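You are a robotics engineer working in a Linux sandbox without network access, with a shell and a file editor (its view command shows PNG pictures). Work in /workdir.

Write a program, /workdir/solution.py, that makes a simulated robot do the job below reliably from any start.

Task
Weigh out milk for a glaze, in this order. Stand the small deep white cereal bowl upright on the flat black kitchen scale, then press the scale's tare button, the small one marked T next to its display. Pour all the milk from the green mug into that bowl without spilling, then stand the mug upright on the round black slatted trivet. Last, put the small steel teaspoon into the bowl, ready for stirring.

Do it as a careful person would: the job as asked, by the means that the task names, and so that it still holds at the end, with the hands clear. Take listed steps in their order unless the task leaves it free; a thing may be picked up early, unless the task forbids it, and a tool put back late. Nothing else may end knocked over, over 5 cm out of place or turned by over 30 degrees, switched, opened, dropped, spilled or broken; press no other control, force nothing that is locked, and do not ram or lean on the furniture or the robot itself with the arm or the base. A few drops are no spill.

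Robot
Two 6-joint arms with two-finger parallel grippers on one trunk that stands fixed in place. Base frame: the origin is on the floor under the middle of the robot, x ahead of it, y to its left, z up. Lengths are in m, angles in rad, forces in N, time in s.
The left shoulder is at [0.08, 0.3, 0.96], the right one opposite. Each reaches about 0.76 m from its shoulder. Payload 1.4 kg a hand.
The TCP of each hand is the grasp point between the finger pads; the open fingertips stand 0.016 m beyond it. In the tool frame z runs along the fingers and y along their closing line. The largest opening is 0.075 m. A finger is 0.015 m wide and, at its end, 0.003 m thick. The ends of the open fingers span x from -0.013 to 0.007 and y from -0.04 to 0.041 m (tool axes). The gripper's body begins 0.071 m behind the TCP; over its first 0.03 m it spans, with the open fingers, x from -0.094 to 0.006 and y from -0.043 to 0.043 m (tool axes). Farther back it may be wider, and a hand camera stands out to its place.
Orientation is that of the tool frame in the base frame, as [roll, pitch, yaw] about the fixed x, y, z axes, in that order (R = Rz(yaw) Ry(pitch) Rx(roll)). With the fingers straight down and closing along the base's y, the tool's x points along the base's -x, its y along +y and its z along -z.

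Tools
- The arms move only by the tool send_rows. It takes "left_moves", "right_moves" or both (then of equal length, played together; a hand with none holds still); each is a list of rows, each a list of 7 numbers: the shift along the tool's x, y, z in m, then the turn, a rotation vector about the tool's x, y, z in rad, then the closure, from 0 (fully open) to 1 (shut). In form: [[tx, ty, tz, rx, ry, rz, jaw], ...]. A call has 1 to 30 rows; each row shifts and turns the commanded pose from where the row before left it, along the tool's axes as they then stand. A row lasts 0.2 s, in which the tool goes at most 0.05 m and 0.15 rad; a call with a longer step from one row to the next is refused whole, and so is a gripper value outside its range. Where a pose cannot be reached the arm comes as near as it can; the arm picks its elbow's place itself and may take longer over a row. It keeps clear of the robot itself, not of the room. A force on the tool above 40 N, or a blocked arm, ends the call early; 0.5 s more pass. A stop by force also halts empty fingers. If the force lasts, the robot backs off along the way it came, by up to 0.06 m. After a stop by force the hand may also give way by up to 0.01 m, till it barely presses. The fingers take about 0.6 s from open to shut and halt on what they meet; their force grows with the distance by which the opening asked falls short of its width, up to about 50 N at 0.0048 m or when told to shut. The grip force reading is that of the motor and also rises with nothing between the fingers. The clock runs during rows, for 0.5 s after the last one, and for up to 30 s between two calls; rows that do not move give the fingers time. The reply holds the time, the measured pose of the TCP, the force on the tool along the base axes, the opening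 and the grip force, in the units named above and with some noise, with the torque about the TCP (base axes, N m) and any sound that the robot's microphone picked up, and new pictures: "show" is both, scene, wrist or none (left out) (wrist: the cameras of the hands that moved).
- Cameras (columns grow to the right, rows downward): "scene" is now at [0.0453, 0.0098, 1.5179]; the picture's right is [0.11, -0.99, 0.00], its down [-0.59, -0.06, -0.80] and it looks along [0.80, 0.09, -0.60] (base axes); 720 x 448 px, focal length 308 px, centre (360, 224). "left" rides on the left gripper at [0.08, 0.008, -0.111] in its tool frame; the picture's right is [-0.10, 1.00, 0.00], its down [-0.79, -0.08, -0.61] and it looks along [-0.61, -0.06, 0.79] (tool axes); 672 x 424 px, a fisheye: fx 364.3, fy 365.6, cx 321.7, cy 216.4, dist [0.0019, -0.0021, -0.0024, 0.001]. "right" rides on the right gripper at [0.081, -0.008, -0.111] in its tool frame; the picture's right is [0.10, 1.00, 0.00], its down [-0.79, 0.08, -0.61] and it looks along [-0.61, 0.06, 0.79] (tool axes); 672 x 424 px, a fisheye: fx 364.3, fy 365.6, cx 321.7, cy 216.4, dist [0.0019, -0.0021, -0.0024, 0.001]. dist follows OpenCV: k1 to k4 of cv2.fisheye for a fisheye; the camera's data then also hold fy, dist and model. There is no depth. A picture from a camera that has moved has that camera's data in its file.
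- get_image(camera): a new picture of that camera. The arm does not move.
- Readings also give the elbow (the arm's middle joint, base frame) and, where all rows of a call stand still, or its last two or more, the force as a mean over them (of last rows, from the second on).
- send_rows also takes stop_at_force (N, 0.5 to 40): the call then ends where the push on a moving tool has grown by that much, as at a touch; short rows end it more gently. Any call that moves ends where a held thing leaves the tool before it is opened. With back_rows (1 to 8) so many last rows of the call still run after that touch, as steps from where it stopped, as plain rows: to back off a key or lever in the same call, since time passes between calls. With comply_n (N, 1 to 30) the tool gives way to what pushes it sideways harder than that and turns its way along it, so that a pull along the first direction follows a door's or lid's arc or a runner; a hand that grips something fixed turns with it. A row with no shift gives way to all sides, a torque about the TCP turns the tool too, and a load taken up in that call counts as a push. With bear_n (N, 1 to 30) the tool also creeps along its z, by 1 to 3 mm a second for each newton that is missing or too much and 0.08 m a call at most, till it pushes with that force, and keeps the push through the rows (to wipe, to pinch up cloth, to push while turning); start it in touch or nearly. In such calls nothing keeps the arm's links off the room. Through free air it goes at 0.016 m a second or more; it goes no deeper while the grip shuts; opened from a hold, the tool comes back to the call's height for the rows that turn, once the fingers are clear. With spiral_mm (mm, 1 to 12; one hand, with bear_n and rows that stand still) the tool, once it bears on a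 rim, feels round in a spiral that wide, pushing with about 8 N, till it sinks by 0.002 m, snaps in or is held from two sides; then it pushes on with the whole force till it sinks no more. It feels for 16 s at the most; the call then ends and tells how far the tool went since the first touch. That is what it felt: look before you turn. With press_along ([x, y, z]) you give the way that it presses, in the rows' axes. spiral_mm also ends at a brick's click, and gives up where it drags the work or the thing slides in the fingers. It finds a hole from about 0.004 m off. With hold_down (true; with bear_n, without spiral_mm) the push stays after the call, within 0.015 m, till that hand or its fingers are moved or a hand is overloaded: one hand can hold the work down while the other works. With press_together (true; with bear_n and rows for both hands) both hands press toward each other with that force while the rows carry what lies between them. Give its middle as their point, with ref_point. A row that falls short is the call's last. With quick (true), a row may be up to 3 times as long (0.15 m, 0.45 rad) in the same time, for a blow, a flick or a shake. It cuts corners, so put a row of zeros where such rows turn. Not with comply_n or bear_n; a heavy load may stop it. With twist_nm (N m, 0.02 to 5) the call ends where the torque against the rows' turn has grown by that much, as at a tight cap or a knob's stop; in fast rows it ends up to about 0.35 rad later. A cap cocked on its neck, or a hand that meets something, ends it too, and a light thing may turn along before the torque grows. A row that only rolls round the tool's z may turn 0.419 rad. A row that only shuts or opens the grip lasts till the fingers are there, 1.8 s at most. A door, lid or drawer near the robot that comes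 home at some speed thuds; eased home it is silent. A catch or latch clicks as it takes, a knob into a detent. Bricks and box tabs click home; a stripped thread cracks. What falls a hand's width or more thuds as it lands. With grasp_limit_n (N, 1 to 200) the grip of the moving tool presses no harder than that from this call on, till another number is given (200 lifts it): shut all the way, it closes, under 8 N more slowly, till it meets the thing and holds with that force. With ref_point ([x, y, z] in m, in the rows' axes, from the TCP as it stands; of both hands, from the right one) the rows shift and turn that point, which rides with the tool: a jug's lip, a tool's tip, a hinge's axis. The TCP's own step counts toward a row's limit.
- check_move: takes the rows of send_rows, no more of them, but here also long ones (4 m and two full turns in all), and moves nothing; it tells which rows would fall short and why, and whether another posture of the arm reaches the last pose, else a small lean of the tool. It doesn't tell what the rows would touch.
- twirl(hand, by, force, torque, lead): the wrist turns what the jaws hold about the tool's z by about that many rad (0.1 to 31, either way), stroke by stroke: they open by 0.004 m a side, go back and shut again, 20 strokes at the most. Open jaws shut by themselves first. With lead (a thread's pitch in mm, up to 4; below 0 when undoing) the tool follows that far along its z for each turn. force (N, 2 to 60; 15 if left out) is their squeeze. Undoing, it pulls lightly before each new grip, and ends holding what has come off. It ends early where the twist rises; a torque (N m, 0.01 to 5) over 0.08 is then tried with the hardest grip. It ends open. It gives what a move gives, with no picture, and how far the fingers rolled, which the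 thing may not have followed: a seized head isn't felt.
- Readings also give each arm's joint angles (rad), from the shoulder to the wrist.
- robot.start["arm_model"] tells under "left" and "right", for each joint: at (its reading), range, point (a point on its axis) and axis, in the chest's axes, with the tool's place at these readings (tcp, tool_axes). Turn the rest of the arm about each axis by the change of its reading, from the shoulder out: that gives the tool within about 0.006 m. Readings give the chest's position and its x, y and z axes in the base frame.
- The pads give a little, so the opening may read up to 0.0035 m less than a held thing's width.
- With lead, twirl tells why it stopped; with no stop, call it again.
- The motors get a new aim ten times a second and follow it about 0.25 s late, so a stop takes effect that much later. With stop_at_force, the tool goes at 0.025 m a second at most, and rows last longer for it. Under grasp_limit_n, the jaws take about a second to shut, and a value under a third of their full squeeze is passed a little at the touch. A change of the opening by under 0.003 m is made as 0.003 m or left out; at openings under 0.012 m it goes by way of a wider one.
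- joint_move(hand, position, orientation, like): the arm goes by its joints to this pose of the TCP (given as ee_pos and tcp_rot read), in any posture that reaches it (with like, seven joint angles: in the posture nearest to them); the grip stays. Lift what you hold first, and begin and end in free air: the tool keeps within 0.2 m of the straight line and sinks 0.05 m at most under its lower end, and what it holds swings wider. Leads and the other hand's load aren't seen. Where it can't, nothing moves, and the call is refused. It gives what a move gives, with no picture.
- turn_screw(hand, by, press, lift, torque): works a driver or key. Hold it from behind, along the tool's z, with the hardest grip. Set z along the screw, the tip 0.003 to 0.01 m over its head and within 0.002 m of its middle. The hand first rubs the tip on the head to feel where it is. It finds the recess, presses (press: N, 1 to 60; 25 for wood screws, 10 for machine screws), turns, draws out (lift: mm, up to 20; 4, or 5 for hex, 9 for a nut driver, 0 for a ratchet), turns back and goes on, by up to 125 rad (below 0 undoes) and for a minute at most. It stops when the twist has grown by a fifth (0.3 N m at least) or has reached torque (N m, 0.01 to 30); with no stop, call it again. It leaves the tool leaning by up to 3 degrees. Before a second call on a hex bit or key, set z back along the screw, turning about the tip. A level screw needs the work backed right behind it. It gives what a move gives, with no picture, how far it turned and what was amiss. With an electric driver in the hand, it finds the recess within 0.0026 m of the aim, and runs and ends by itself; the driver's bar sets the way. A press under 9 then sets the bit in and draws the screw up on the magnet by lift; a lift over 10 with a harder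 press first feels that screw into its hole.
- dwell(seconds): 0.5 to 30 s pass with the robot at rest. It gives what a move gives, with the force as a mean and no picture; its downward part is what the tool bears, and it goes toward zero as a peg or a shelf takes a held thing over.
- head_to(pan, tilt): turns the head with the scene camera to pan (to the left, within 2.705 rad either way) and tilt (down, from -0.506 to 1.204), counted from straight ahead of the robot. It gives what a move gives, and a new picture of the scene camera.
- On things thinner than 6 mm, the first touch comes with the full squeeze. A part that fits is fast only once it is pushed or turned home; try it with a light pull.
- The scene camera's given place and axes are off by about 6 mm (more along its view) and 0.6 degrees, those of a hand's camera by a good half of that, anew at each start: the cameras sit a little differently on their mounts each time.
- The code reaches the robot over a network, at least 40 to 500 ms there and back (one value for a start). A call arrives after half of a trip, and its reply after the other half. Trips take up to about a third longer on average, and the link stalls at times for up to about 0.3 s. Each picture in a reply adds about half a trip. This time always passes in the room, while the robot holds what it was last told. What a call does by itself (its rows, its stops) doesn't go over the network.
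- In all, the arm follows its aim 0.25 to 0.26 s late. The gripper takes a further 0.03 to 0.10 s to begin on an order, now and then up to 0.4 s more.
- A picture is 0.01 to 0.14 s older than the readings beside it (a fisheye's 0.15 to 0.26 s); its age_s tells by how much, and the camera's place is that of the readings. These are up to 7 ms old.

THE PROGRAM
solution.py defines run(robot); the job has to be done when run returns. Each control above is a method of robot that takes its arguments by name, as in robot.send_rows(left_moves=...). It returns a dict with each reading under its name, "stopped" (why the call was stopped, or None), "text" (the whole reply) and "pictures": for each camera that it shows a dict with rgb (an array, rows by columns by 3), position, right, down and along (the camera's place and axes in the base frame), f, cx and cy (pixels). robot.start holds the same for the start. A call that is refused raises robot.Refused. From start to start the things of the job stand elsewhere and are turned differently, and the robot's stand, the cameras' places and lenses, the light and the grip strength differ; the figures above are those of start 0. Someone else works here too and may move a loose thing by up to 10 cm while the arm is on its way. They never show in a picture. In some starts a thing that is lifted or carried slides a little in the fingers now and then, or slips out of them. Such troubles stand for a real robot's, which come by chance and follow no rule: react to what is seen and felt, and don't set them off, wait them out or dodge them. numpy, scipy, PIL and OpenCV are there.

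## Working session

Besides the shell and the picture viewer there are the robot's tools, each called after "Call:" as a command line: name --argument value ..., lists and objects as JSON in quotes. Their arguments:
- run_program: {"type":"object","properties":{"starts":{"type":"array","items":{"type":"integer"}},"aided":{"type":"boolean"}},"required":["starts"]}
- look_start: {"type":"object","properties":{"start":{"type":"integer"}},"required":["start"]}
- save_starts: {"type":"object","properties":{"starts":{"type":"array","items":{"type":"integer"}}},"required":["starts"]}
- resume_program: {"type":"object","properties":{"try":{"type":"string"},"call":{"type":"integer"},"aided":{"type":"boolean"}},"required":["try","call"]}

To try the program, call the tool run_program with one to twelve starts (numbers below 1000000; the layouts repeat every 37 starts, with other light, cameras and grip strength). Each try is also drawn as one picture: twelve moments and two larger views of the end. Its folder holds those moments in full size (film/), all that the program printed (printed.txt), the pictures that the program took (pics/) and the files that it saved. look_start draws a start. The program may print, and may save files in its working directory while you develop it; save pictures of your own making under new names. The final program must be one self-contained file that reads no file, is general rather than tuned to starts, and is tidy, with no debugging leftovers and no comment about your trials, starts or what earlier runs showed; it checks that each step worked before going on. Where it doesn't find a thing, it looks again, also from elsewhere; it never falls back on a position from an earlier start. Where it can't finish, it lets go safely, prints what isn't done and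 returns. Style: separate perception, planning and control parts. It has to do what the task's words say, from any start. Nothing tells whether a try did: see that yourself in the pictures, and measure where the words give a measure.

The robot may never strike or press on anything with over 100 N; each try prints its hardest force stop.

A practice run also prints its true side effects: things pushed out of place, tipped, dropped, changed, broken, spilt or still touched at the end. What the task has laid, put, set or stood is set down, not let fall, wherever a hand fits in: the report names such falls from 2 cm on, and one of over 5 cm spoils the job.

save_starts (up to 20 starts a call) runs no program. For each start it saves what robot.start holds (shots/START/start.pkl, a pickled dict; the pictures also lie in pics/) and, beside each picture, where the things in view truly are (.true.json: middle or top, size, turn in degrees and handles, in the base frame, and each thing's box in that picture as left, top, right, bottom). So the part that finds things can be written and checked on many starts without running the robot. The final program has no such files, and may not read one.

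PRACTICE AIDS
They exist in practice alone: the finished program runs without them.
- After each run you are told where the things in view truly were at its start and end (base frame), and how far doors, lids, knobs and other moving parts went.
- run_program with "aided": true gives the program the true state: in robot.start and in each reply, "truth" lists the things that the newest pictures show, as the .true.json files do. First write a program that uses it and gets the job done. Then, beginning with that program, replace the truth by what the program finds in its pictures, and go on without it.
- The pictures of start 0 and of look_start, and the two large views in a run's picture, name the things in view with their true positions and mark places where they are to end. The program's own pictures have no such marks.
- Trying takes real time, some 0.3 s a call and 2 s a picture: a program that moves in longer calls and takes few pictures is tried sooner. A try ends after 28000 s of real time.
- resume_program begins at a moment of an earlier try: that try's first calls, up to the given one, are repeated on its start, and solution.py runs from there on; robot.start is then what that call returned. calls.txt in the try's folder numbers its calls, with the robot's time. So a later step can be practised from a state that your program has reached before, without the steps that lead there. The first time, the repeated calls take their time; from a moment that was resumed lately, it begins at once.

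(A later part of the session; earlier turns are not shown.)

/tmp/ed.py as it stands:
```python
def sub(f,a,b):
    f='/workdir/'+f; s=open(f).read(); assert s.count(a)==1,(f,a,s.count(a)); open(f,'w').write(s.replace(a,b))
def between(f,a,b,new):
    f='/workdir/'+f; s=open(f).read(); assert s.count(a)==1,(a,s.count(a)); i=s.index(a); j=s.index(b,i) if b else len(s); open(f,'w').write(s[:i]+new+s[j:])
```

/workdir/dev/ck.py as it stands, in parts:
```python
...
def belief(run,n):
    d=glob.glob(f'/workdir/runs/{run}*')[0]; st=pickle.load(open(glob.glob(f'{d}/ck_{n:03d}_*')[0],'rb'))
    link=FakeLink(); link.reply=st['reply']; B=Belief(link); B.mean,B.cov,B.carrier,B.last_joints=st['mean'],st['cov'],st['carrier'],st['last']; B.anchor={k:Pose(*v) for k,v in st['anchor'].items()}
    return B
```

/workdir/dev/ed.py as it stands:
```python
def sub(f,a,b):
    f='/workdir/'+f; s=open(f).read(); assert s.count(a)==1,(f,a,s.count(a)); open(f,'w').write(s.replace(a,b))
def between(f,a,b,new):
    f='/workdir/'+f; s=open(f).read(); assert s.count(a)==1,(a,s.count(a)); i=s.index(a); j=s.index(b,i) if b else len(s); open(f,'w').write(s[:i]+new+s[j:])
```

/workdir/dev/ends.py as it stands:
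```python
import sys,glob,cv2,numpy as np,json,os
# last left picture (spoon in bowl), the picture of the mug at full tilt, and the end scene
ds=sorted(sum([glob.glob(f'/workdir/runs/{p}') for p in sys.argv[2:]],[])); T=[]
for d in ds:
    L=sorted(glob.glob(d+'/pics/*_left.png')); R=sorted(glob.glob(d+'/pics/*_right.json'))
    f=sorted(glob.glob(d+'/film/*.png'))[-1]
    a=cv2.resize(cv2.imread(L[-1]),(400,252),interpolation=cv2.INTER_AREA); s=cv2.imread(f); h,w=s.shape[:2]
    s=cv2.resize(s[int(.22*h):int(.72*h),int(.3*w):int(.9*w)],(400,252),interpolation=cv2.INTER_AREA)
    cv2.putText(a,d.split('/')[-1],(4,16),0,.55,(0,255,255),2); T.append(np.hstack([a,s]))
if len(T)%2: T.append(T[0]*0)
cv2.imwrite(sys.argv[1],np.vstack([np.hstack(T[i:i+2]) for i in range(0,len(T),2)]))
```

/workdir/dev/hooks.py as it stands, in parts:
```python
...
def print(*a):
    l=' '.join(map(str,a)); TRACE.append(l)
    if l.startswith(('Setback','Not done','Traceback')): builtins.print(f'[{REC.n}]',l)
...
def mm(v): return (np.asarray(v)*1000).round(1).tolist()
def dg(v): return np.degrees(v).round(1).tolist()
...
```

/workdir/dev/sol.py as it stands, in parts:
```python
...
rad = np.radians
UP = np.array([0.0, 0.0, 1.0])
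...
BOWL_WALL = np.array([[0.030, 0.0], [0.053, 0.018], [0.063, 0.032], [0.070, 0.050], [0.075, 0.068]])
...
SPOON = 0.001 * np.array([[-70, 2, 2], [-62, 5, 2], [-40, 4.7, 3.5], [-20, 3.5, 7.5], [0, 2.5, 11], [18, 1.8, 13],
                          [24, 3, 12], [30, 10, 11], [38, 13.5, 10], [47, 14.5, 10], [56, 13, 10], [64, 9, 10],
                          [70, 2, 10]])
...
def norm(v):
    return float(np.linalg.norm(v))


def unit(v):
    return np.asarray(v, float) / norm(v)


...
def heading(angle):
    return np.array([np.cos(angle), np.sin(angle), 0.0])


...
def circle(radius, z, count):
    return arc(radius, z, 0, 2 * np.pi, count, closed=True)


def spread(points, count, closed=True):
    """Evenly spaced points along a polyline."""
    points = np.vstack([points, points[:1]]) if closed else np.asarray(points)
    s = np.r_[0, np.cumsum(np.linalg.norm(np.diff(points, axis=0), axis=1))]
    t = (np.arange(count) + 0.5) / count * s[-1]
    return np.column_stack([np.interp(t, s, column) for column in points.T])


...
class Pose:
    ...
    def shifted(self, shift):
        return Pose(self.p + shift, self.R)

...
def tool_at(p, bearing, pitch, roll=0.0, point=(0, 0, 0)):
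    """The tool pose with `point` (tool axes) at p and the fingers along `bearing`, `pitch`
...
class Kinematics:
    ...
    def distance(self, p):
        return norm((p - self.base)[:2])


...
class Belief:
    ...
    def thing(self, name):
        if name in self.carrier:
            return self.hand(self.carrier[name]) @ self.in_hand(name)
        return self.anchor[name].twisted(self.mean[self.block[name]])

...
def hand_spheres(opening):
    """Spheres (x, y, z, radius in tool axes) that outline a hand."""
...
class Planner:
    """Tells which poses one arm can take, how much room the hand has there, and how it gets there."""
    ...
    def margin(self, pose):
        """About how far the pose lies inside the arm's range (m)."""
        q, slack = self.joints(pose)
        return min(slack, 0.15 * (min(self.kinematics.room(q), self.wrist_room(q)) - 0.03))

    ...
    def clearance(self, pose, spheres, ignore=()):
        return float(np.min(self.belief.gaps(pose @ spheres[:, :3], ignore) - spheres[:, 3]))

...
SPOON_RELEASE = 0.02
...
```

Call:
run_program --starts '[210,211,212,213,214,215,216,217,218,219,220,221]'

```text
start 210: the program ran to its end; ended at 298 s after 189 calls; force stops 0; side effects: none; picture: runs/055_start210/film.png
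truly, at the start (base frame, m): cereal bowl middle [0.701, 0.333, 0.914], turned -175.0 degrees; kitchen scale middle [0.68, 0.112, 0.889], turned -90.0 degrees; kitchen scale tare button middle [0.594, 0.057, 0.899], slid to -0.0 (shut 0.0, open 0.002); mug middle [0.581, -0.049, 0.927], turned 99.0 degrees; trivet middle [0.633, -0.225, 0.889], turned 88.0 degrees; teaspoon middle [0.529, 0.155, 0.887], turned -82.0 degrees; cutlery drawer middle [0.731, 0.149, 0.725], slid to 0.0 (shut 0.0, open 0.4)
truly, at the end (base frame, m): cereal bowl middle [0.68, 0.106, 0.932], turned 172.0 degrees; kitchen scale middle [0.68, 0.112, 0.889], turned -90.0 degrees; kitchen scale tare button middle [0.594, 0.057, 0.899], slid to -0.0 (shut 0.0, open 0.002); mug middle [0.614, -0.232, 0.945], turned -159.0 degrees; trivet middle [0.633, -0.225, 0.889], turned 88.0 degrees; teaspoon middle [0.702, 0.131, 0.946], turned -123.0 degrees
truly, parts that move: kitchen scale tare button slides from 0 (shut) to 2 (open) mm: -0 at the start, -0 to 1 on the way, -0 at the end; cutlery drawer slides from 0 (shut) to 400 (open) mm: 0 at the start, 0 to 0 on the way, 0 at the end
[189   298] cpu 10

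start 211: the program ran to its end; ended at 378 s after 216 calls; force stops 0; side effects: none; picture: runs/055_start211/film.png
truly, at the start (base frame, m): cereal bowl middle [0.617, 0.379, 0.914], turned 78.0 degrees; kitchen scale middle [0.649, 0.1, 0.889], turned -90.0 degrees; kitchen scale tare button middle [0.563, 0.045, 0.899], slid to -0.0 (shut 0.0, open 0.002); mug middle [0.779, -0.142, 0.927], turned -84.0 degrees; trivet middle [0.556, -0.264, 0.889], turned 172.0 degrees; teaspoon middle [0.509, 0.18, 0.887], turned 90.0 degrees
truly, at the end (base frame, m): cereal bowl middle [0.659, 0.097, 0.932], turned 47.0 degrees; kitchen scale middle [0.649, 0.1, 0.889], turned -90.0 degrees; kitchen scale tare button middle [0.563, 0.045, 0.899], slid to -0.0 (shut 0.0, open 0.002); mug middle [0.537, -0.262, 0.945], turned 176.0 degrees; trivet middle [0.556, -0.264, 0.889], turned 172.0 degrees; teaspoon middle [0.66, 0.058, 0.948], turned 84.0 degrees
truly, parts that move: kitchen scale tare button slides from 0 (shut) to 2 (open) mm: -0 at the start, -0 to 0.7 on the way, -0 at the end; cutlery drawer slides from 0 (shut) to 400 (open) mm: 0 at the start, 0 to 0 on the way, 0 at the end
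[177] Setback: the spoon is not where it was.
[216   378] cpu 12

start 212: the program ran to its end; ended at 271 s after 167 calls; force stops 0; side effects: none; picture: runs/055_start212/film.png
truly, at the start (base frame, m): cereal bowl middle [0.619, 0.382, 0.914], turned -33.0 degrees; kitchen scale middle [0.66, 0.128, 0.889], turned -99.0 degrees; kitchen scale tare button middle [0.567, 0.087, 0.899], slid to -0.0 (shut 0.0, open 0.002); mug middle [0.706, -0.06, 0.927], turned 175.0 degrees; trivet middle [0.606, -0.243, 0.889], turned 17.0 degrees; teaspoon middle [0.493, 0.18, 0.887], turned 90.0 degrees
truly, at the end (base frame, m): cereal bowl middle [0.67, 0.121, 0.932], turned -61.0 degrees; kitchen scale middle [0.66, 0.128, 0.889], turned -99.0 degrees; kitchen scale tare button middle [0.567, 0.087, 0.899], slid to -0.0 (shut 0.0, open 0.002); mug middle [0.584, -0.243, 0.945], turned -178.0 degrees; trivet middle [0.606, -0.243, 0.889], turned 16.0 degrees; teaspoon middle [0.673, 0.085, 0.947], turned 86.0 degrees
truly, parts that move: kitchen scale tare button slides from 0 (shut) to 2 (open) mm: -0 at the start, -0 to 1.1 on the way, -0 at the end; cutlery drawer slides from 0 (shut) to 400 (open) mm: 0 at the start, 0 to 0 on the way, 0 at the end
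[167   271] cpu 8

start 213: the program ran to its end; ended at 305 s after 169 calls; force stops 0; side effects: none; picture: runs/055_start213/film.png
truly, at the start (base frame, m): cereal bowl middle [0.633, 0.361, 0.914], turned 32.0 degrees; kitchen scale middle [0.699, 0.082, 0.889], turned -86.0 degrees; kitchen scale tare button middle [0.617, 0.021, 0.899], slid to -0.0 (shut 0.0, open 0.002); mug middle [0.531, -0.083, 0.927], turned 165.0 degrees; trivet middle [0.572, -0.266, 0.889], turned -69.0 degrees; teaspoon middle [0.551, 0.139, 0.887], turned 93.0 degrees
truly, at the end (base frame, m): cereal bowl middle [0.698, 0.07, 0.932], turned 10.0 degrees; kitchen scale middle [0.699, 0.082, 0.889], turned -86.0 degrees; kitchen scale tare button middle [0.617, 0.021, 0.899], slid to -0.0 (shut 0.0, open 0.002); mug middle [0.555, -0.272, 0.945], turned -164.0 degrees; trivet middle [0.572, -0.266, 0.889], turned -69.0 degrees; teaspoon middle [0.697, 0.035, 0.947], turned 81.0 degrees
truly, parts that move: kitchen scale tare button slides from 0 (shut) to 2 (open) mm: -0 at the start, -0 to 1 on the way, -0 at the end; cutlery drawer slides from 0 (shut) to 400 (open) mm: 0 at the start, 0 to 0 on the way, 0 at the end
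[169   305] cpu 11

start 214: the program ran to its end; ended at 297 s after 166 calls; force stops 0; side effects: none; picture: runs/055_start214/film.png
truly, at the start (base frame, m): cereal bowl middle [0.672, 0.383, 0.914], turned -164.0 degrees; kitchen scale middle [0.699, 0.143, 0.889], turned -89.0 degrees; kitchen scale tare button middle [0.614, 0.086, 0.899], slid to -0.0 (shut 0.0, open 0.002); mug middle [0.715, -0.06, 0.927], turned -176.0 degrees; trivet middle [0.684, -0.252, 0.889], turned -101.0 degrees; teaspoon middle [0.552, 0.18, 0.887], turned 90.0 degrees
truly, at the end (base frame, m): cereal bowl middle [0.688, 0.122, 0.932], turned 167.0 degrees; kitchen scale middle [0.699, 0.143, 0.889], turned -89.0 degrees; kitchen scale tare button middle [0.614, 0.086, 0.899], slid to -0.0 (shut 0.0, open 0.002); mug middle [0.66, -0.255, 0.945], turned -174.0 degrees; trivet middle [0.684, -0.252, 0.889], turned -101.0 degrees; teaspoon middle [0.692, 0.085, 0.948], turned 88.0 degrees
truly, parts that move: kitchen scale tare button slides from 0 (shut) to 2 (open) mm: -0 at the start, -0 to 1.9 on the way, -0 at the end; cutlery drawer slides from 0 (shut) to 400 (open) mm: 0 at the start, 0 to 0 on the way, 0 at the end
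[166   297] cpu 10

start 215: the program ran to its end; ended at 337 s after 186 calls; force stops 0; side effects: none; picture: runs/055_start215/film.png
truly, at the start (base frame, m): cereal bowl middle [0.669, 0.438, 0.914], turned 155.0 degrees; kitchen scale middle [0.713, 0.152, 0.889], turned -84.0 degrees; kitchen scale tare button middle [0.634, 0.088, 0.899], slid to -0.0 (shut 0.0, open 0.002); mug middle [0.741, -0.027, 0.927], turned -123.0 degrees; trivet middle [0.586, -0.248, 0.889], turned -126.0 degrees; teaspoon middle [0.495, 0.209, 0.887], turned 86.0 degrees
truly, at the end (base frame, m): cereal bowl middle [0.705, 0.137, 0.932], turned 123.0 degrees; kitchen scale middle [0.713, 0.152, 0.889], turned -83.0 degrees; kitchen scale tare button middle [0.634, 0.088, 0.899], slid to -0.0 (shut 0.0, open 0.002); mug middle [0.567, -0.25, 0.945], turned -173.0 degrees; trivet middle [0.586, -0.248, 0.889], turned -126.0 degrees; teaspoon middle [0.722, 0.109, 0.946], turned 103.0 degrees
truly, parts that move: kitchen scale tare button slides from 0 (shut) to 2 (open) mm: -0 at the start, -0 to 1 on the way, -0 at the end; cutlery drawer slides from 0 (shut) to 400 (open) mm: 0 at the start, 0 to 0 on the way, 0 at the end
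[186   337] cpu 12

start 216: the program ran to its end; ended at 304 s after 193 calls; force stops 0; side effects: none; picture: runs/055_start216/film.png
truly, at the start (base frame, m): cereal bowl middle [0.569, 0.383, 0.914], turned 14.0 degrees; kitchen scale middle [0.633, 0.1, 0.889], turned -90.0 degrees; kitchen scale tare button middle [0.547, 0.045, 0.899], slid to -0.0 (shut 0.0, open 0.002); mug middle [0.702, -0.151, 0.927], turned -95.0 degrees; trivet middle [0.553, -0.23, 0.889], turned 0.0 degrees; teaspoon middle [0.493, 0.18, 0.887], turned 90.0 degrees
truly, at the end (base frame, m): cereal bowl middle [0.646, 0.098, 0.932], turned -17.0 degrees; kitchen scale middle [0.633, 0.1, 0.889], turned -90.0 degrees; kitchen scale tare button middle [0.547, 0.045, 0.899], slid to -0.0 (shut 0.0, open 0.002); mug middle [0.533, -0.225, 0.945], turned 167.0 degrees; trivet middle [0.553, -0.23, 0.889], turned 0.0 degrees; teaspoon middle [0.634, 0.062, 0.948], turned 68.0 degrees
truly, parts that move: kitchen scale tare button slides from 0 (shut) to 2 (open) mm: -0 at the start, -0 to 1 on the way, -0 at the end; cutlery drawer slides from 0 (shut) to 400 (open) mm: 0 at the start, 0 to 0 on the way, 0 at the end
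[193   304] cpu 10

start 217: the program ran to its end; ended at 271 s after 168 calls; force stops 0; side effects: none; picture: runs/055_start217/film.png
truly, at the start (base frame, m): cereal bowl middle [0.661, 0.403, 0.914], turned -57.0 degrees; kitchen scale middle [0.709, 0.138, 0.889], turned -82.0 degrees; kitchen scale tare button middle [0.632, 0.071, 0.899], slid to -0.0 (shut 0.0, open 0.002); mug middle [0.591, -0.053, 0.927], turned -104.0 degrees; trivet middle [0.633, -0.266, 0.889], turned -12.0 degrees; teaspoon middle [0.556, 0.215, 0.887], turned -87.0 degrees
truly, at the end (base frame, m): cereal bowl middle [0.697, 0.119, 0.932], turned -86.0 degrees; kitchen scale middle [0.709, 0.138, 0.889], turned -82.0 degrees; kitchen scale tare button middle [0.632, 0.071, 0.899], slid to -0.0 (shut 0.0, open 0.002); mug middle [0.612, -0.269, 0.945], turned -174.0 degrees; trivet middle [0.633, -0.266, 0.889], turned -12.0 degrees; teaspoon middle [0.723, 0.138, 0.946], turned -132.0 degrees
truly, parts that move: kitchen scale tare button slides from 0 (shut) to 2 (open) mm: -0 at the start, -0 to 0.2 on the way, -0 at the end; cutlery drawer slides from 0 (shut) to 400 (open) mm: 0 at the start, 0 to 0 on the way, 0 at the end
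[168   271] cpu 11

start 218: the program ran to its end; ended at 360 s after 204 calls; force stops 0; side effects: none; picture: runs/055_start218/film.png
truly, at the start (base frame, m): cereal bowl middle [0.668, 0.395, 0.914], turned 95.0 degrees; kitchen scale middle [0.699, 0.1, 0.889], turned -90.0 degrees; kitchen scale tare button middle [0.613, 0.045, 0.899], slid to -0.0 (shut 0.0, open 0.002); mug middle [0.653, -0.047, 0.927], turned 2.0 degrees; trivet middle [0.659, -0.242, 0.889], turned 84.0 degrees; teaspoon middle [0.559, 0.18, 0.887], turned 90.0 degrees
truly, at the end (base frame, m): cereal bowl middle [0.696, 0.09, 0.932], turned 65.0 degrees; kitchen scale middle [0.699, 0.1, 0.889], turned -90.0 degrees; kitchen scale tare button middle [0.613, 0.045, 0.899], slid to -0.0 (shut 0.0, open 0.002); mug middle [0.637, -0.245, 0.945], turned -161.0 degrees; trivet middle [0.659, -0.242, 0.889], turned 84.0 degrees; teaspoon middle [0.706, 0.06, 0.946], turned 100.0 degrees
truly, parts that move: kitchen scale tare button slides from 0 (shut) to 2 (open) mm: -0 at the start, -0 to 1.4 on the way, -0 at the end; cutlery drawer slides from 0 (shut) to 400 (open) mm: 0 at the start, 0 to 0 on the way, 0 at the end
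[204   360] cpu 13

start 219: the program ran to its end; ended at 742 s after 351 calls; force stops 0; side effects: teaspoon was let fall 5 cm into its place; picture: runs/055_start219/film.png
truly, at the start (base frame, m): cereal bowl middle [0.686, 0.4, 0.914], turned -69.0 degrees; kitchen scale middle [0.696, 0.1, 0.889], turned -90.0 degrees; kitchen scale tare button middle [0.61, 0.045, 0.899], slid to -0.0 (shut 0.0, open 0.002); mug middle [0.81, -0.092, 0.927], turned 12.0 degrees; trivet middle [0.61, -0.199, 0.889], turned 93.0 degrees; teaspoon middle [0.556, 0.18, 0.887], turned 90.0 degrees
truly, at the end (base frame, m): cereal bowl middle [0.702, 0.09, 0.932], turned -92.0 degrees; kitchen scale middle [0.696, 0.1, 0.889], turned -90.0 degrees; kitchen scale tare button middle [0.61, 0.045, 0.899], slid to -0.0 (shut 0.0, open 0.002); mug middle [0.59, -0.203, 0.945], turned -167.0 degrees; trivet middle [0.61, -0.199, 0.889], turned 93.0 degrees; teaspoon middle [0.571, 0.145, 0.887], turned 93.0 degrees
truly, parts that move: kitchen scale tare button slides from 0 (shut) to 2 (open) mm: -0 at the start, -0 to 1.6 on the way, -0 at the end; cutlery drawer slides from 0 (shut) to 400 (open) mm: 0 at the start, 0 to 0 on the way, 0 at the end
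[12] Setback: the bowl is not where it was.
[82] Setback: the mug is not where it was.
[269] Setback: send_rows was stopped: stopped in row 7 (left hand): the held thing left the tool; the commanded pose is now the measured one.
[289] Setback: there is no way to take the spoon.
[299] Setback: there is no way to take the spoon.
[309] Setback: there is no way to take the spoon.
[319] Setback: there is no way to take the spoon.
[329] Setback: there is no way to take the spoon.
[339] Setback: there is no way to take the spoon.
[349] Setback: there is no way to take the spoon.
[351] Not done: put the teaspoon into the bowl.
[351   742] cpu 57

start 220: the program ran to its end; ended at 257 s after 166 calls; force stops 0; side effects: none; picture: runs/055_start220/film.png
truly, at the start (base frame, m): cereal bowl middle [0.703, 0.356, 0.914], turned -94.0 degrees; kitchen scale middle [0.699, 0.138, 0.889], turned -107.0 degrees; kitchen scale tare button middle [0.601, 0.111, 0.899], slid to -0.0 (shut 0.0, open 0.002); mug middle [0.652, -0.044, 0.927], turned 180.0 degrees; trivet middle [0.628, -0.216, 0.889], turned -163.0 degrees; teaspoon middle [0.512, 0.268, 0.887], turned -69.0 degrees; cutlery drawer middle [0.731, 0.099, 0.725], slid to 0.0 (shut 0.0, open 0.4)
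truly, at the end (base frame, m): cereal bowl middle [0.689, 0.118, 0.932], turned -121.0 degrees; kitchen scale middle [0.699, 0.138, 0.889], turned -107.0 degrees; kitchen scale tare button middle [0.601, 0.111, 0.899], slid to -0.0 (shut 0.0, open 0.002); mug middle [0.608, -0.222, 0.945], turned -164.0 degrees; trivet middle [0.628, -0.216, 0.889], turned -163.0 degrees; teaspoon middle [0.712, 0.142, 0.946], turned -119.0 degrees
truly, parts that move: kitchen scale tare button slides from 0 (shut) to 2 (open) mm: -0 at the start, -0 to 1.3 on the way, -0 at the end; cutlery drawer slides from 0 (shut) to 400 (open) mm: 0 at the start, 0 to 0 on the way, 0 at the end
[166   257] cpu 9

start 221: the program ran to its end; ended at 468 s after 255 calls; force stops 0; side effects: none; picture: runs/055_start221/film.png
truly, at the start (base frame, m): cereal bowl middle [0.738, 0.218, 0.914], turned -15.0 degrees; kitchen scale middle [0.73, -0.006, 0.889], turned -90.0 degrees; kitchen scale tare button middle [0.644, -0.061, 0.899], slid to -0.0 (shut 0.0, open 0.002); mug middle [0.824, -0.231, 0.927], turned 10.0 degrees; trivet middle [0.65, -0.336, 0.889], turned 0.0 degrees; teaspoon middle [0.611, 0.185, 0.887], turned -93.0 degrees
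truly, at the end (base frame, m): cereal bowl middle [0.722, -0.013, 0.932], turned -59.0 degrees; kitchen scale middle [0.73, -0.006, 0.889], turned -90.0 degrees; kitchen scale tare button middle [0.644, -0.061, 0.899], slid to -0.0 (shut 0.0, open 0.002); mug middle [0.631, -0.34, 0.945], turned -171.0 degrees; trivet middle [0.65, -0.336, 0.889], turned 0.0 degrees; teaspoon middle [0.605, 0.183, 0.887], turned -96.0 degrees
truly, parts that move: kitchen scale tare button slides from 0 (shut) to 2 (open) mm: -0 at the start, -0 to 0.8 on the way, -0 at the end; cutlery drawer slides from 0 (shut) to 400 (open) mm: 0 at the start, 0 to 0 on the way, 0 at the end
[216] Setback: there is no way to lay the spoon into the bowl.
[217] Setback: there is no way to lay the spoon into the bowl.
[218] Setback: there is no way to lay the spoon into the bowl.
[219] Setback: there is no way to lay the spoon into the bowl.
[220] Setback: there is no way to lay the spoon into the bowl.
[221] Setback: there is no way to lay the spoon into the bowl.
[222] Setback: there is no way to lay the spoon into the bowl.
[223] Setback: there is no way to lay the spoon into the bowl.
[226] Setback: there is no way to set the spoon down.
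[229] Setback: there is no way to set the spoon down.
[232] Setback: there is no way to set the spoon down.
[235] Setback: there is no way to set the spoon down.
[238] Setback: there is no way to set the spoon down.
[241] Setback: there is no way to set the spoon down.
[244] Setback: there is no way to set the spoon down.
[247] Setback: there is no way to set the spoon down.
[255] Not done: put the teaspoon into the bowl.
[255   468] cpu 36
```

```bash
cd /workdir; echo 219; grep -n "lay_spoon" runs/055_start219/trace.txt | head -2; awk '/===== lay_spoon/{c++} c>=1 && c<=2' runs/055_start219/trace.txt; echo; echo 221;  awk '/===== lay_spoon/{c++} c==1' runs/055_start221/trace.txt; echo 211; awk '/===== lay_spoon/{c++} c>=1' runs/055_start211/trace.txt; python dev/ends.py /tmp/m.png '055_*'
```

```text
219
168:[255   486] ===== lay_spoon
190:[280   538] ===== lay_spoon
[255   486] ===== lay_spoon
[255   486] take_spoon
[255   486]  survey spoon bowl
[256   488]   scene {'scale': 0.74, 'trivet': 0.87, 'bowl': 0.94, 'mug': 0.6} | 
[256   488]   locate spoon True [558.0, 176.1, 880.0] 90.5 0.97 | 
[256   488]  plan_spoon_grasp pitch 73.1 near finger up -12.0 lean 11.7 (0.3s)
[259   494]  left {'scale': 1.0, 'bowl': 1.0} hand [1.6, -0.6, -0.3] 0.2 | 
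[259   494]  locate spoon True [558.9, 176.8, 880.0] 89.0 0.62 | 
[259   494]  plan_spoon_grasp pitch 73.1 near finger up -12.0 lean 11.7 (0.2s)
[266   508]  lift left spoon 0.0
[266   508]   tip in spoon frame [9.7, -3.7, 5.9] force [-1.8, 1.0, 1.5] None
[267   509]   grip 0.0 -> 4.8
[268   512]   true None
[268   512]   -> opening 4.8 weight 0.0
[268   512] plan_spoon_rest pitch 30.0 slope 56.9 (3.2s)
      #269> stopped in row 7 (left hand): the held thing left the tool; the commanded pose is now the measured one
Setback: send_rows was stopped: stopped in row 7 (left hand): the held thing left the tool; the commanded pose is now the measured one.
[269   517] recover
[270   519]  withdraw left
[275   530]  withdraw right
[279   536]  survey
[280   538]   scene {'scale': 0.78, 'trivet': 0.94, 'bowl': 0.95, 'mug': 0.62} | 
[280   538] ===== lay_spoon
[280   538] view left bowl 50 -20 70
[283   544]  left {'scale': 0.96, 'trivet': 0.64, 'bowl': 1.0, 'mug': 0.82} hand [0.6, 0.2, 1.7] 0.1 | 
[283   544] steel_in_bowl 0.0 (0.0s)
[283   544] view left bowl 50 20 -70
[284   551]  lag left [-0.4, 1.1, -8.8] [-0.1, 0.3, 1.0, -0.5, -0.1, -0.1] lead [0.2, -0.2, 0.6, -0.5, 0.3, 0.3]
[286   553]  left {'scale': 1.0, 'bowl': 1.0} hand [-0.3, -0.9, -0.1] 0.1 | 
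[286   553] steel_in_bowl 0.0 (0.0s)
[288   558] take_spoon
[288   558]  survey spoon bowl
[289   560]   scene {'scale': 0.77, 'trivet': 0.88, 'bowl': 0.94, 'mug': 0.65} | 
[289   560]   locate spoon True [573.7, 137.3, 880.0] 92.0 0.62 | 
Setback: there is no way to take the spoon.
[289   560] recover
[289   560]  survey
[290   567]   scene {'scale': 0.79, 'trivet': 0.9, 'bowl': 0.94, 'mug': 0.64} | 

221
[194   354] ===== lay_spoon
[194   354] take_spoon
[194   354]  survey spoon bowl
[195   355]   scene {'scale': 0.83, 'trivet': 0.9, 'bowl': 0.92, 'mug': 0.68} | 
[195   355]   locate spoon False  | 
[195   355]   locate spoon False  | 
[196   357]   scene {'scale': 0.81, 'trivet': 0.73, 'bowl': 0.92, 'mug': 0.58} | 
[196   357]   locate spoon False  | 
[196   357]   locate spoon False  | 
[197   360]   scene {'scale': 0.78, 'trivet': 0.79, 'bowl': 0.95, 'mug': 0.65} | 
[197   360]   locate spoon False  | 
[197   360]   locate spoon False  | 
[201   366]   left {'scale': 0.98, 'trivet': 0.81, 'mug': 0.7} hand [-0.1, 1.2, -0.4] 0.4 | 
[201   366]   locate spoon True [609.5, 181.4, 880.0] -93.0 0.53 | 
[201   366]  plan_spoon_grasp pitch 70.1 near finger up -16.0 lean 11.5 (0.3s)
[204   372]  left {'scale': 1.0} hand [-0.8, -1.4, 0.4] 0.2 | 
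[204   372]  locate spoon True [608.8, 179.6, 880.0] -94.0 0.84 | 
[204   372]  plan_spoon_grasp pitch 70.1 near finger up -16.0 lean 11.5 (0.3s)
[214   388]  lift left spoon 0.0
[214   388]   tip in spoon frame [11.2, 2.9, 6.6] force [6.2, -1.1, 3.5] None
[215   390]   grip 0.0 -> 4.4
[216   392]   true None
[216   392]   -> opening 4.4 weight 0.0
Setback: there is no way to lay the spoon into the bowl.
[216   392] recover
[216   392]  survey
[217   396]   scene {'scale': 0.8, 'trivet': 0.9, 'bowl': 0.97, 'mug': 0.6} | 
211
[167   294] ===== lay_spoon
[167   294] take_spoon
[167   294]  survey spoon bowl
[168   296]   scene {'scale': 0.79, 'trivet': 0.74, 'bowl': 0.92, 'mug': 0.58} | 
[168   296]   locate spoon True [512.6, 178.8, 880.0] 91.0 0.98 | 
[168   296]  plan_spoon_grasp pitch 77.4 near finger up -4.0 lean 12.0 (0.1s)
[171   302]  left {'scale': 1.0, 'bowl': 1.0} hand [0.3, 0.3, -0.1] 0.2 | 
[171   302]  locate spoon False  | 
[174   305]  left {'scale': 0.98, 'bowl': 1.0} hand [-0.5, 0.1, -0.4] 0.1 | 
[174   305]  locate spoon False  | 
[177   308]  left {'scale': 1.0, 'bowl': 1.0} hand [-0.0, 0.7, -0.2] 0.1 | 
[177   308]  locate spoon False  | 
Setback: the spoon is not where it was.
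[177   308] recover
[178   310]  withdraw left
[182   319]  survey
[183   320]   scene {'scale': 0.75, 'trivet': 0.74, 'bowl': 0.94, 'mug': 0.56} | 
[183   320] ===== lay_spoon
[183   320] take_spoon
[183   320]  survey spoon bowl
[184   322]   scene {'scale': 0.76, 'trivet': 0.74, 'bowl': 0.92, 'mug': 0.57} | 
[184   322]   locate spoon True [523.1, 259.8, 880.0] 88.5 0.90 | 
[184   322]  plan_spoon_grasp pitch 78.0 near finger up -0.0 lean 12.0 (0.1s)
[187   328]  left {} hand [0.0, 0.0, 0.0] 0.0 | 
[187   328]  locate spoon True [525.2, 264.2, 880.0] 88.5 0.79 | 
[187   328]  plan_spoon_grasp pitch 78.0 near finger up -0.0 lean 12.0 (0.1s)
[196   342]  lift left spoon 0.0
[196   342]   tip in spoon frame [10.3, -2.1, 3.5] force [1.7, -0.6, 0.9] None
[197   344]   grip 0.0 -> 4.8
[198   346]   true None
[198   346]   -> opening 4.8 weight 0.0
[198   346] plan_spoon_rest pitch 42.0 slope 41.0 (1.1s)
[202   355] left {'scale': 1.0, 'trivet': 0.75, 'bowl': 0.92, 'mug': 0.55} hand [1.3, 0.1, 1.5] 0.2 | 
[203   355] scene {'scale': 0.89, 'trivet': 0.75, 'bowl': 0.77, 'mug': 0.58} | 
[207   360] left {'trivet': 0.35, 'bowl': 1.0, 'mug': 0.68} hand [0.1, -0.5, -0.1] 0.1 | 
[208   360] scene {'scale': 0.89, 'trivet': 0.72, 'mug': 0.57} | 
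[211   368] view left bowl 50 -20 70
[214   372]  left {'scale': 1.0, 'bowl': 0.98} hand [1.0, 1.1, 0.2] 0.1 | 
[214   372] steel_in_bowl 0.07176035643188927 (0.0s)
[216   378] cpu 12
```

View /tmp/m.png

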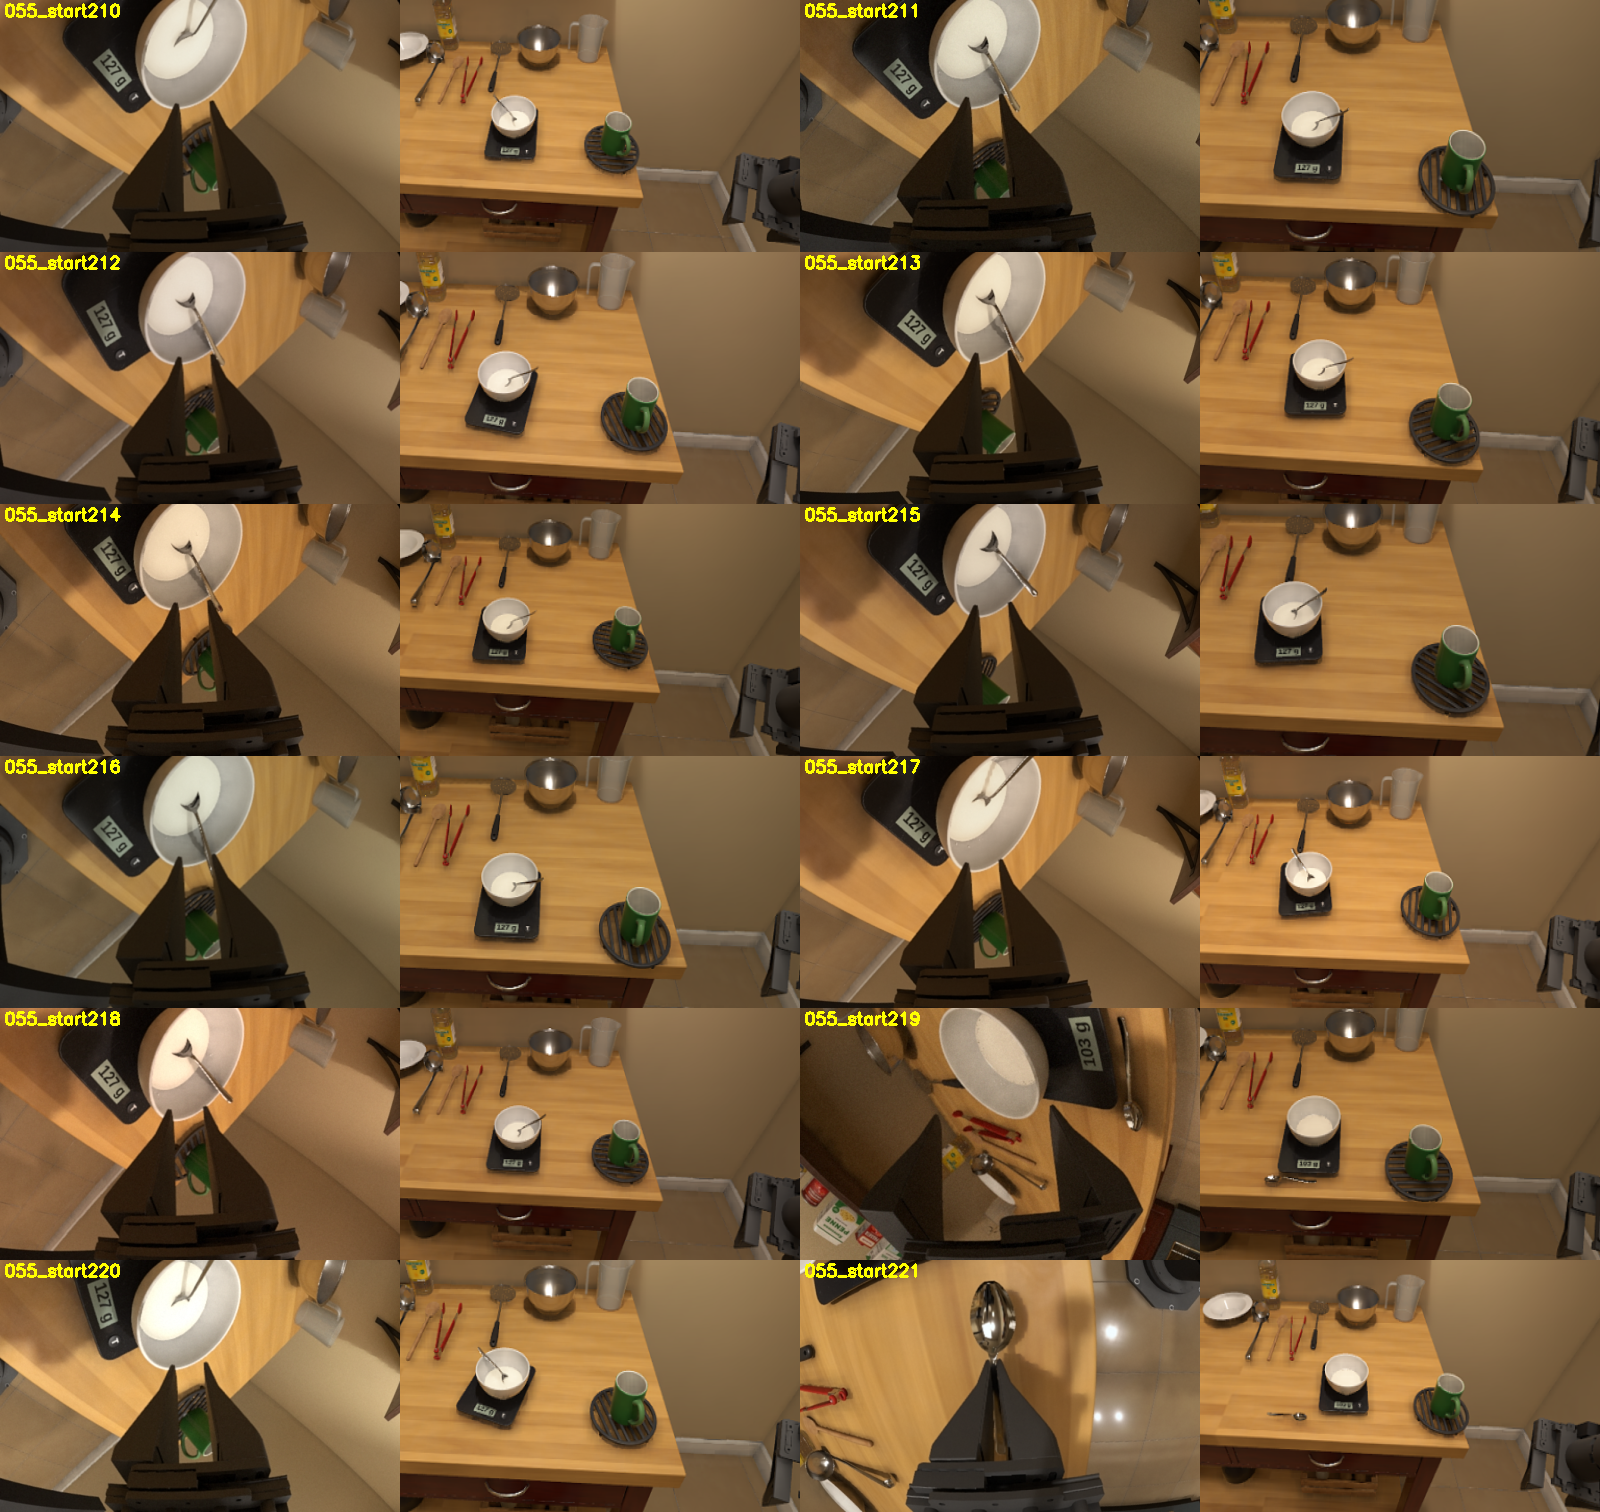

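```bash
cd /workdir/dev; cat ck.py harn.py | head -60; ls ../runs/055_start221/ck_* ../runs/055_start219/ck_*; grep -n "bowl" ../runs/055_start221/trace.txt | head -40
```

```text
from harn import *
import glob
class FakeLink: pass
def belief(run,n):
    d=glob.glob(f'/workdir/runs/{run}*')[0]; st=pickle.load(open(glob.glob(f'{d}/ck_{n:03d}_*')[0],'rb'))
    link=FakeLink(); link.reply=st['reply']; B=Belief(link); B.mean,B.cov,B.carrier,B.last_joints=st['mean'],st['cov'],st['carrier'],st['last']; B.anchor={k:Pose(*v) for k,v in st['anchor'].items()}
    return B
import pickle,cv2,numpy as np,inspect
from sol import *
NM={'scale':'kitchen scale','bowl':'cereal bowl','mug':'mug','trivet':'trivet','spoon':'teaspoon'}
def tpose(t):
    a=rad(t['yaw']); c=np.array([*t['centre'][:2],t['foot_top_z'][0]])
    return upright(c-(0.019*heading(a) if t['name']=='mug' else 0),a)
def pack(r):
    r=dict(r); r['pictures']={c:{**p,'rgb':cv2.imencode('.png',p['rgb'])[1]} for c,p in r.get('pictures',{}).items()}; return r
def unpack(r):
    r=dict(r); r['pictures']={c:{**p,'rgb':cv2.imdecode(p['rgb'],1)} for c,p in r.get('pictures',{}).items()}; return r
class Rec:
    def __init__(s,robot): s._r=robot; s.start=robot.start; s.Refused=robot.Refused; s.log=[('start',{},pack(robot.start))]; s.truth={t['name']:t for t in robot.start.get('truth',[])}
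    def __getattr__(s,n):
        def f(**k):
            r=getattr(s._r,n)(**k); s.log.append((n,k,pack(r))); s.truth.update({t['name']:t for t in r.get('truth') or []})
            for l in r['text'].split('\n'):
                if not l.startswith(('t:','left_','right_','chest','head','left joints','right joints')) and n!='get_image': print(f'    #{len(s.log)-1}>',l[:200])
            return r
        return f
    def save(s): pickle.dump(s.log,open('log.pkl','wb'))
def load(run): return [(n,k,unpack(r)) for n,k,r in pickle.load(open(f'/workdir/runs/{run}/log.pkl','rb'))]
def overlay(B,pic,names):
    im=cv2.resize(pic.reply['pictures'][pic.source]['rgb'][...,::-1],None,fx=1,fy=1).copy(); im[pic.free<.5]//=2
    for n in names:
        if n=='fingers' or B.knows(n):
            for o,P in B.curves(pic,n):
                for u in o.seen(pic.camera,P)[0]: cv2.circle(im,tuple(np.round(np.clip(u,-1e4,1e4)).astype(int).tolist()),1,(0,0,255),-1)
    return im
def mm(v): return (np.asarray(v)*1000).round(1)
def dg(v): return np.degrees(v).round(1)
../runs/055_start219/ck_000_begin.pkl
../runs/055_start219/ck_004_stand_bowl.pkl
../runs/055_start219/ck_018_stand_bowl.pkl
../runs/055_start219/ck_056_press_tare.pkl
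../runs/055_start219/ck_078_pour_milk.pkl
../runs/055_start219/ck_088_pour_milk.pkl
../runs/055_start219/ck_211_pour_milk.pkl
../runs/055_start219/ck_237_stand_mug.pkl
../runs/055_start219/ck_255_lay_spoon.pkl
../runs/055_start219/ck_280_lay_spoon.pkl
../runs/055_start219/ck_290_lay_spoon.pkl
../runs/055_start219/ck_300_lay_spoon.pkl
../runs/055_start219/ck_310_lay_spoon.pkl
../runs/055_start219/ck_320_lay_spoon.pkl
../runs/055_start219/ck_330_lay_spoon.pkl
../runs/055_start219/ck_340_lay_spoon.pkl
../runs/055_start221/ck_000_begin.pkl
../runs/055_start221/ck_004_stand_bowl.pkl
../runs/055_start221/ck_044_press_tare.pkl
../runs/055_start221/ck_065_pour_milk.pkl
../runs/055_start221/ck_148_pour_milk.pkl
../runs/055_start221/ck_176_stand_mug.pkl
../runs/055_start221/ck_194_lay_spoon.pkl
../runs/055_start221/ck_217_lay_spoon.pkl
../runs/055_start221/ck_218_lay_spoon.pkl
../runs/055_start221/ck_219_lay_spoon.pkl
../runs/055_start221/ck_220_lay_spoon.pkl
../runs/055_start221/ck_221_lay_spoon.pkl
../runs/055_start221/ck_222_lay_spoon.pkl
../runs/055_start221/ck_223_lay_spoon.pkl
2:[  4     7] ===== stand_bowl
3:[  4     7] survey scale trivet bowl mug spoon
7:[  5     8]  locate bowl True [733.6, 223.0, 880.0] -162.4 0.95 | 
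11:[  8    16]  left {'scale': 0.99, 'trivet': 0.76, 'bowl': 1.0, 'mug': 0.88} hand [-1.5, 1.4, -0.4] 3.0 | 
12:[  8    16] view left bowl 65 -15 -50
13:[ 11    21]  left {'scale': 1.0, 'bowl': 1.0} hand [0.8, -3.6, 0.3] 0.3 | 
14:[ 11    21] plan_bowl_grasp pitch 26.5 (0.1s)
15:[ 11    21] reach_for left bowl [55.0, 35.3, 52.4] 0.036
19:[ 25    43] lift left bowl 3.0
23:[ 27    48] set_down left bowl f scale
34:[ 43    76] survey bowl scale
35:[ 44    77]  scene {'scale': 0.77, 'trivet': 0.92, 'bowl': 0.92, 'mug': 0.89} | 
39:[ 47    83]  right {'scale': 1.0, 'bowl': 1.0} hand [-2.0, -4.3, -1.6] 1.4 | 
40:[ 51    88] right {'scale': 0.97, 'bowl': 1.0} hand [-0.1, 0.9, -0.5] 0.3 | 
41:[ 56    95] right {'scale': 1.0, 'bowl': 1.0} hand [-0.0, 0.1, -1.8] 0.4 | 
44:[ 62   107]  right {'scale': 1.0, 'bowl': 1.0, 'mug': 1.0} hand [0.0, -0.6, -0.9] 0.6 | 
47:[ 65   114] survey bowl mug
48:[ 66   115]  scene {'scale': 0.8, 'trivet': 0.94, 'bowl': 0.91, 'mug': 0.89} | 
52:[ 69   122]    right {'scale': 1.0, 'trivet': 0.91, 'bowl': 1.0, 'mug': 0.88} hand [-0.5, 0.9, 2.4] 0.6 | 
67:[ 97   176]    right {'scale': 1.0, 'bowl': 1.0, 'mug': 0.85} hand [-0.7, -0.7, 0.9] 0.4 | 
81:[127   234]    right {'scale': 1.0, 'bowl': 1.0, 'mug': 0.83} hand [0.1, -0.5, 0.5] 0.2 | 
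97:[151   272] scene {'scale': 0.82, 'trivet': 0.77, 'bowl': 0.94} | 
101:[156   280] scene {'mug': 0.88, 'scale': 0.8, 'bowl': 0.92} | 
103:[160   286] scene {'scale': 0.81, 'bowl': 0.91} | 
104:[163   291] right {'mug': 0.96, 'scale': 0.98, 'bowl': 0.79} hand [1.0, 0.1, -1.2] 0.1 | 
105:[164   291] scene {'scale': 0.83, 'trivet': 0.25, 'bowl': 0.92} | 
106:[168   302] right {'mug': 1.0, 'scale': 1.0, 'bowl': 1.0} hand [1.4, -0.0, 0.6] 0.1 | 
109:[174   319]  left {'scale': 1.0, 'trivet': 0.44, 'bowl': 1.0} hand [-0.0, 0.4, -0.6] 0.2 | 
114:[179   326]  scene {'mug': 0.68, 'scale': 0.82, 'bowl': 0.95} | 
117:[185   336]  scene {'mug': 0.57, 'scale': 0.81, 'trivet': 0.95, 'bowl': 0.92} | 
121:[194   354]  scene {'scale': 0.8, 'trivet': 0.87, 'bowl': 0.94, 'mug': 0.65} | 
124:[194   354]  survey spoon bowl
125:[195   355]   scene {'scale': 0.83, 'trivet': 0.9, 'bowl': 0.92, 'mug': 0.68} | 
128:[196   357]   scene {'scale': 0.81, 'trivet': 0.73, 'bowl': 0.92, 'mug': 0.58} | 
131:[197   360]   scene {'scale': 0.78, 'trivet': 0.79, 'bowl': 0.95, 'mug': 0.65} | 
145:Setback: there is no way to lay the spoon into the bowl.
148:[217   396]   scene {'scale': 0.8, 'trivet': 0.9, 'bowl': 0.97, 'mug': 0.6} | 
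150:Setback: there is no way to lay the spoon into the bowl.
153:[218   400]   scene {'scale': 0.77, 'trivet': 0.88, 'bowl': 0.97, 'mug': 0.62} | 
155:Setback: there is no way to lay the spoon into the bowl.
```

```bash
cd /workdir/dev; sed -n 14,36p ../runs/055_start221/trace.txt; python - <<'P'
from ed import *
sub('dev/ck.py',"link.reply=st['reply'];","link.reply=st['reply']; link.swung={'left':0.,'right':0.};")
P
cat > t_rest3.py <<'P'
from ck import *
import time
B=belief('055_start221',217); plan=Planner('left',B)
bowl,in_hand=B.thing('bowl'),B.in_hand('spoon'); print(mm(bowl.p),plan.kinematics.distance(bowl.p),mm(in_hand.p),in_hand.R.round(2))
bearing, shaft = plan.kinematics.bearing(bowl.p), spread(SPOON * [1, 0, 1], 40, closed=False)
rings = [*spread(BOWL_WALL[2:], 6, closed=False), BOWL_WALL[-1]]
wall = bowl @ np.vstack([circle(radius - 0.002, z, 72) for radius, z in rings])
hand=hand_spheres(SPOON_RELEASE)
def off_wall(points): return np.linalg.norm(points[:, None] - wall, axis=-1).min(1) - 0.002
def parts(pose):
    a=min(plan.margin(pose), plan.margin(pose.shifted(0.05 * UP)) + 0.01)
    if a<-.01: return a,0,0,0
    st=(pose, pose.shifted(-0.015 * pose.R[:, 2]))
    return a,min(np.min(off_wall(s @ hand[:, :3]) - hand[:, 3]) for s in st),min(plan.clearance(s, hand, ["bowl"]) for s in st),off_wall(pose @ in_hand @ shaft).min() + 0.003
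R=[]
for swing,pitch,roll in product(range(-45,46,15),range(0,56,6),range(-105,106,5)):
    pose = tool_at(bowl.p + 0.013 * UP, bearing + rad(swing), rad(pitch), rad(roll), in_hand @ shaft[-1])
    along = (pose @ in_hand).R[:, 0]; slope = np.arctan2(-along[2], norm(along[:2]))
    if not rad(32)<slope<rad(80): continue
    for past,short in product((.02,0,-.01),(0,.015)):
        p=pose.shifted(past * unit(along * [1, 1, 0])-short*heading(bearing)); m=parts(p); R.append((min(m),dg(slope),swing,pitch,roll,past,short,mm(m).tolist()))
for short in (0,.015):
  for lim in (45,50,55,60,65,70,80):
    print(short,lim,max([r for r in R if r[1]<lim and r[6]==short])[1:])
P
OMP_NUM_THREADS=1 python t_rest3.py
```

```text
[ 11    21] plan_bowl_grasp pitch 26.5 (0.1s)
[ 11    21] reach_for left bowl [55.0, 35.3, 52.4] 0.036
[ 15    28]  left {'mug': 0.83} hand [-0.3, 1.7, -0.0] 0.2 | 
[ 19    33]  left {'mug': 0.64} hand [-1.2, 1.2, -1.7] 0.1 | 
[ 25    43]  -> pitch 26.5 off [1.2, -0.7, 0.8] 0.1
[ 25    43] lift left bowl 3.0
[ 26    44]  grip 0.0 -> 10.6
[ 27    48]  true None
[ 27    48]  -> opening 10.6 weight 3.0
[ 27    48] set_down left bowl f scale
[ 29    49]  left {'mug': 0.92} hand [-0.5, 0.7, 0.1] 0.1 | 
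[ 30    49]  scene {'scale': 0.86, 'trivet': 0.97, 'mug': 0.89} | 
[ 30    49]  plan_set_down pitch 27.3 lean 0.0 slide 0.0 (0.0s)
[ 31    55]  lag left [0.3, -0.5, 10.0] [-0.1, -0.1, -1.3, 0.8, -0.3, 0.5] lead [0.1, -0.3, 0.7, -0.5, -0.1, 0.3]
[ 34    58]  left {'scale': 1.0, 'mug': 0.4} hand [-1.0, -0.8, -0.4] 0.3 | 
[ 35    58]  scene {'scale': 0.8, 'trivet': 0.95, 'mug': 0.89} | 
[ 35    58]  plan_set_down pitch 27.3 lean 0.0 slide 0.0 (0.0s)
[ 36    60]  lag left [2.0, -1.0, 9.1] [-0.1, -0.2, -1.0, -0.2, -0.3, 0.5] lead [0.1, 0.7, -0.6, 0.5, 0.3, 0.3]
[ 37    62]  lag left [4.7, -1.2, 6.6] [-0.0, -0.1, -0.1, -1.7, 0.1, 0.5] lead [-0.1, 0.1, 0.7, -0.5, 0.3, 0.3]
[ 39    66]  withdraw left
[ 43    76] survey bowl scale
[ 44    77]  scene {'scale': 0.77, 'trivet': 0.92, 'bowl': 0.92, 'mug': 0.89} | 
[ 44    77] ===== press_tare
[722.5 -12.8 898.4] 0.7326233154419991 [-10.    5.2  18.9] [[ 0.98 -0.06  0.2 ]
 [ 0.   -0.96 -0.28]
 [ 0.21  0.28 -0.94]]
0 45 (np.float64(36.7), -30, 18, 55, -0.01, 0, [46.2, -1.0, 28.7, 4.2])
0 50 (np.float64(36.7), -30, 18, 55, -0.01, 0, [46.2, -1.0, 28.7, 4.2])
0 55 (np.float64(36.7), -30, 18, 55, -0.01, 0, [46.2, -1.0, 28.7, 4.2])
0 60 (np.float64(36.7), -30, 18, 55, -0.01, 0, [46.2, -1.0, 28.7, 4.2])
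0 65 (np.float64(60.5), 15, 18, -30, -0.01, 0, [11.8, 0.4, 31.2, 28.2])
0 70 (np.float64(65.2), 15, 18, -25, 0.02, 0, [4.8, 4.2, 30.8, 48.5])
0 80 (np.float64(75.4), -15, 12, -15, 0.02, 0, [10.8, 6.0, 9.4, 47.3])
0.015 45 (np.float64(41.5), 45, 18, -50, -0.01, 0.015, [40.3, 2.7, 35.0, 3.2])
0.015 50 (np.float64(41.5), 45, 18, -50, -0.01, 0.015, [40.3, 2.7, 35.0, 3.2])
0.015 55 (np.float64(41.5), 45, 18, -50, -0.01, 0.015, [40.3, 2.7, 35.0, 3.2])
0.015 60 (np.float64(41.5), 45, 18, -50, -0.01, 0.015, [40.3, 2.7, 35.0, 3.2])
0.015 65 (np.float64(41.5), 45, 18, -50, -0.01, 0.015, [40.3, 2.7, 35.0, 3.2])
0.015 70 (np.float64(69.9), 15, 18, -20, 0.02, 0.015, [15.7, 7.3, 30.6, 42.9])
0.015 80 (np.float64(78.8), 0, 18, -10, 0.02, 0.015, [19.3, 12.0, 30.9, 36.1])
```

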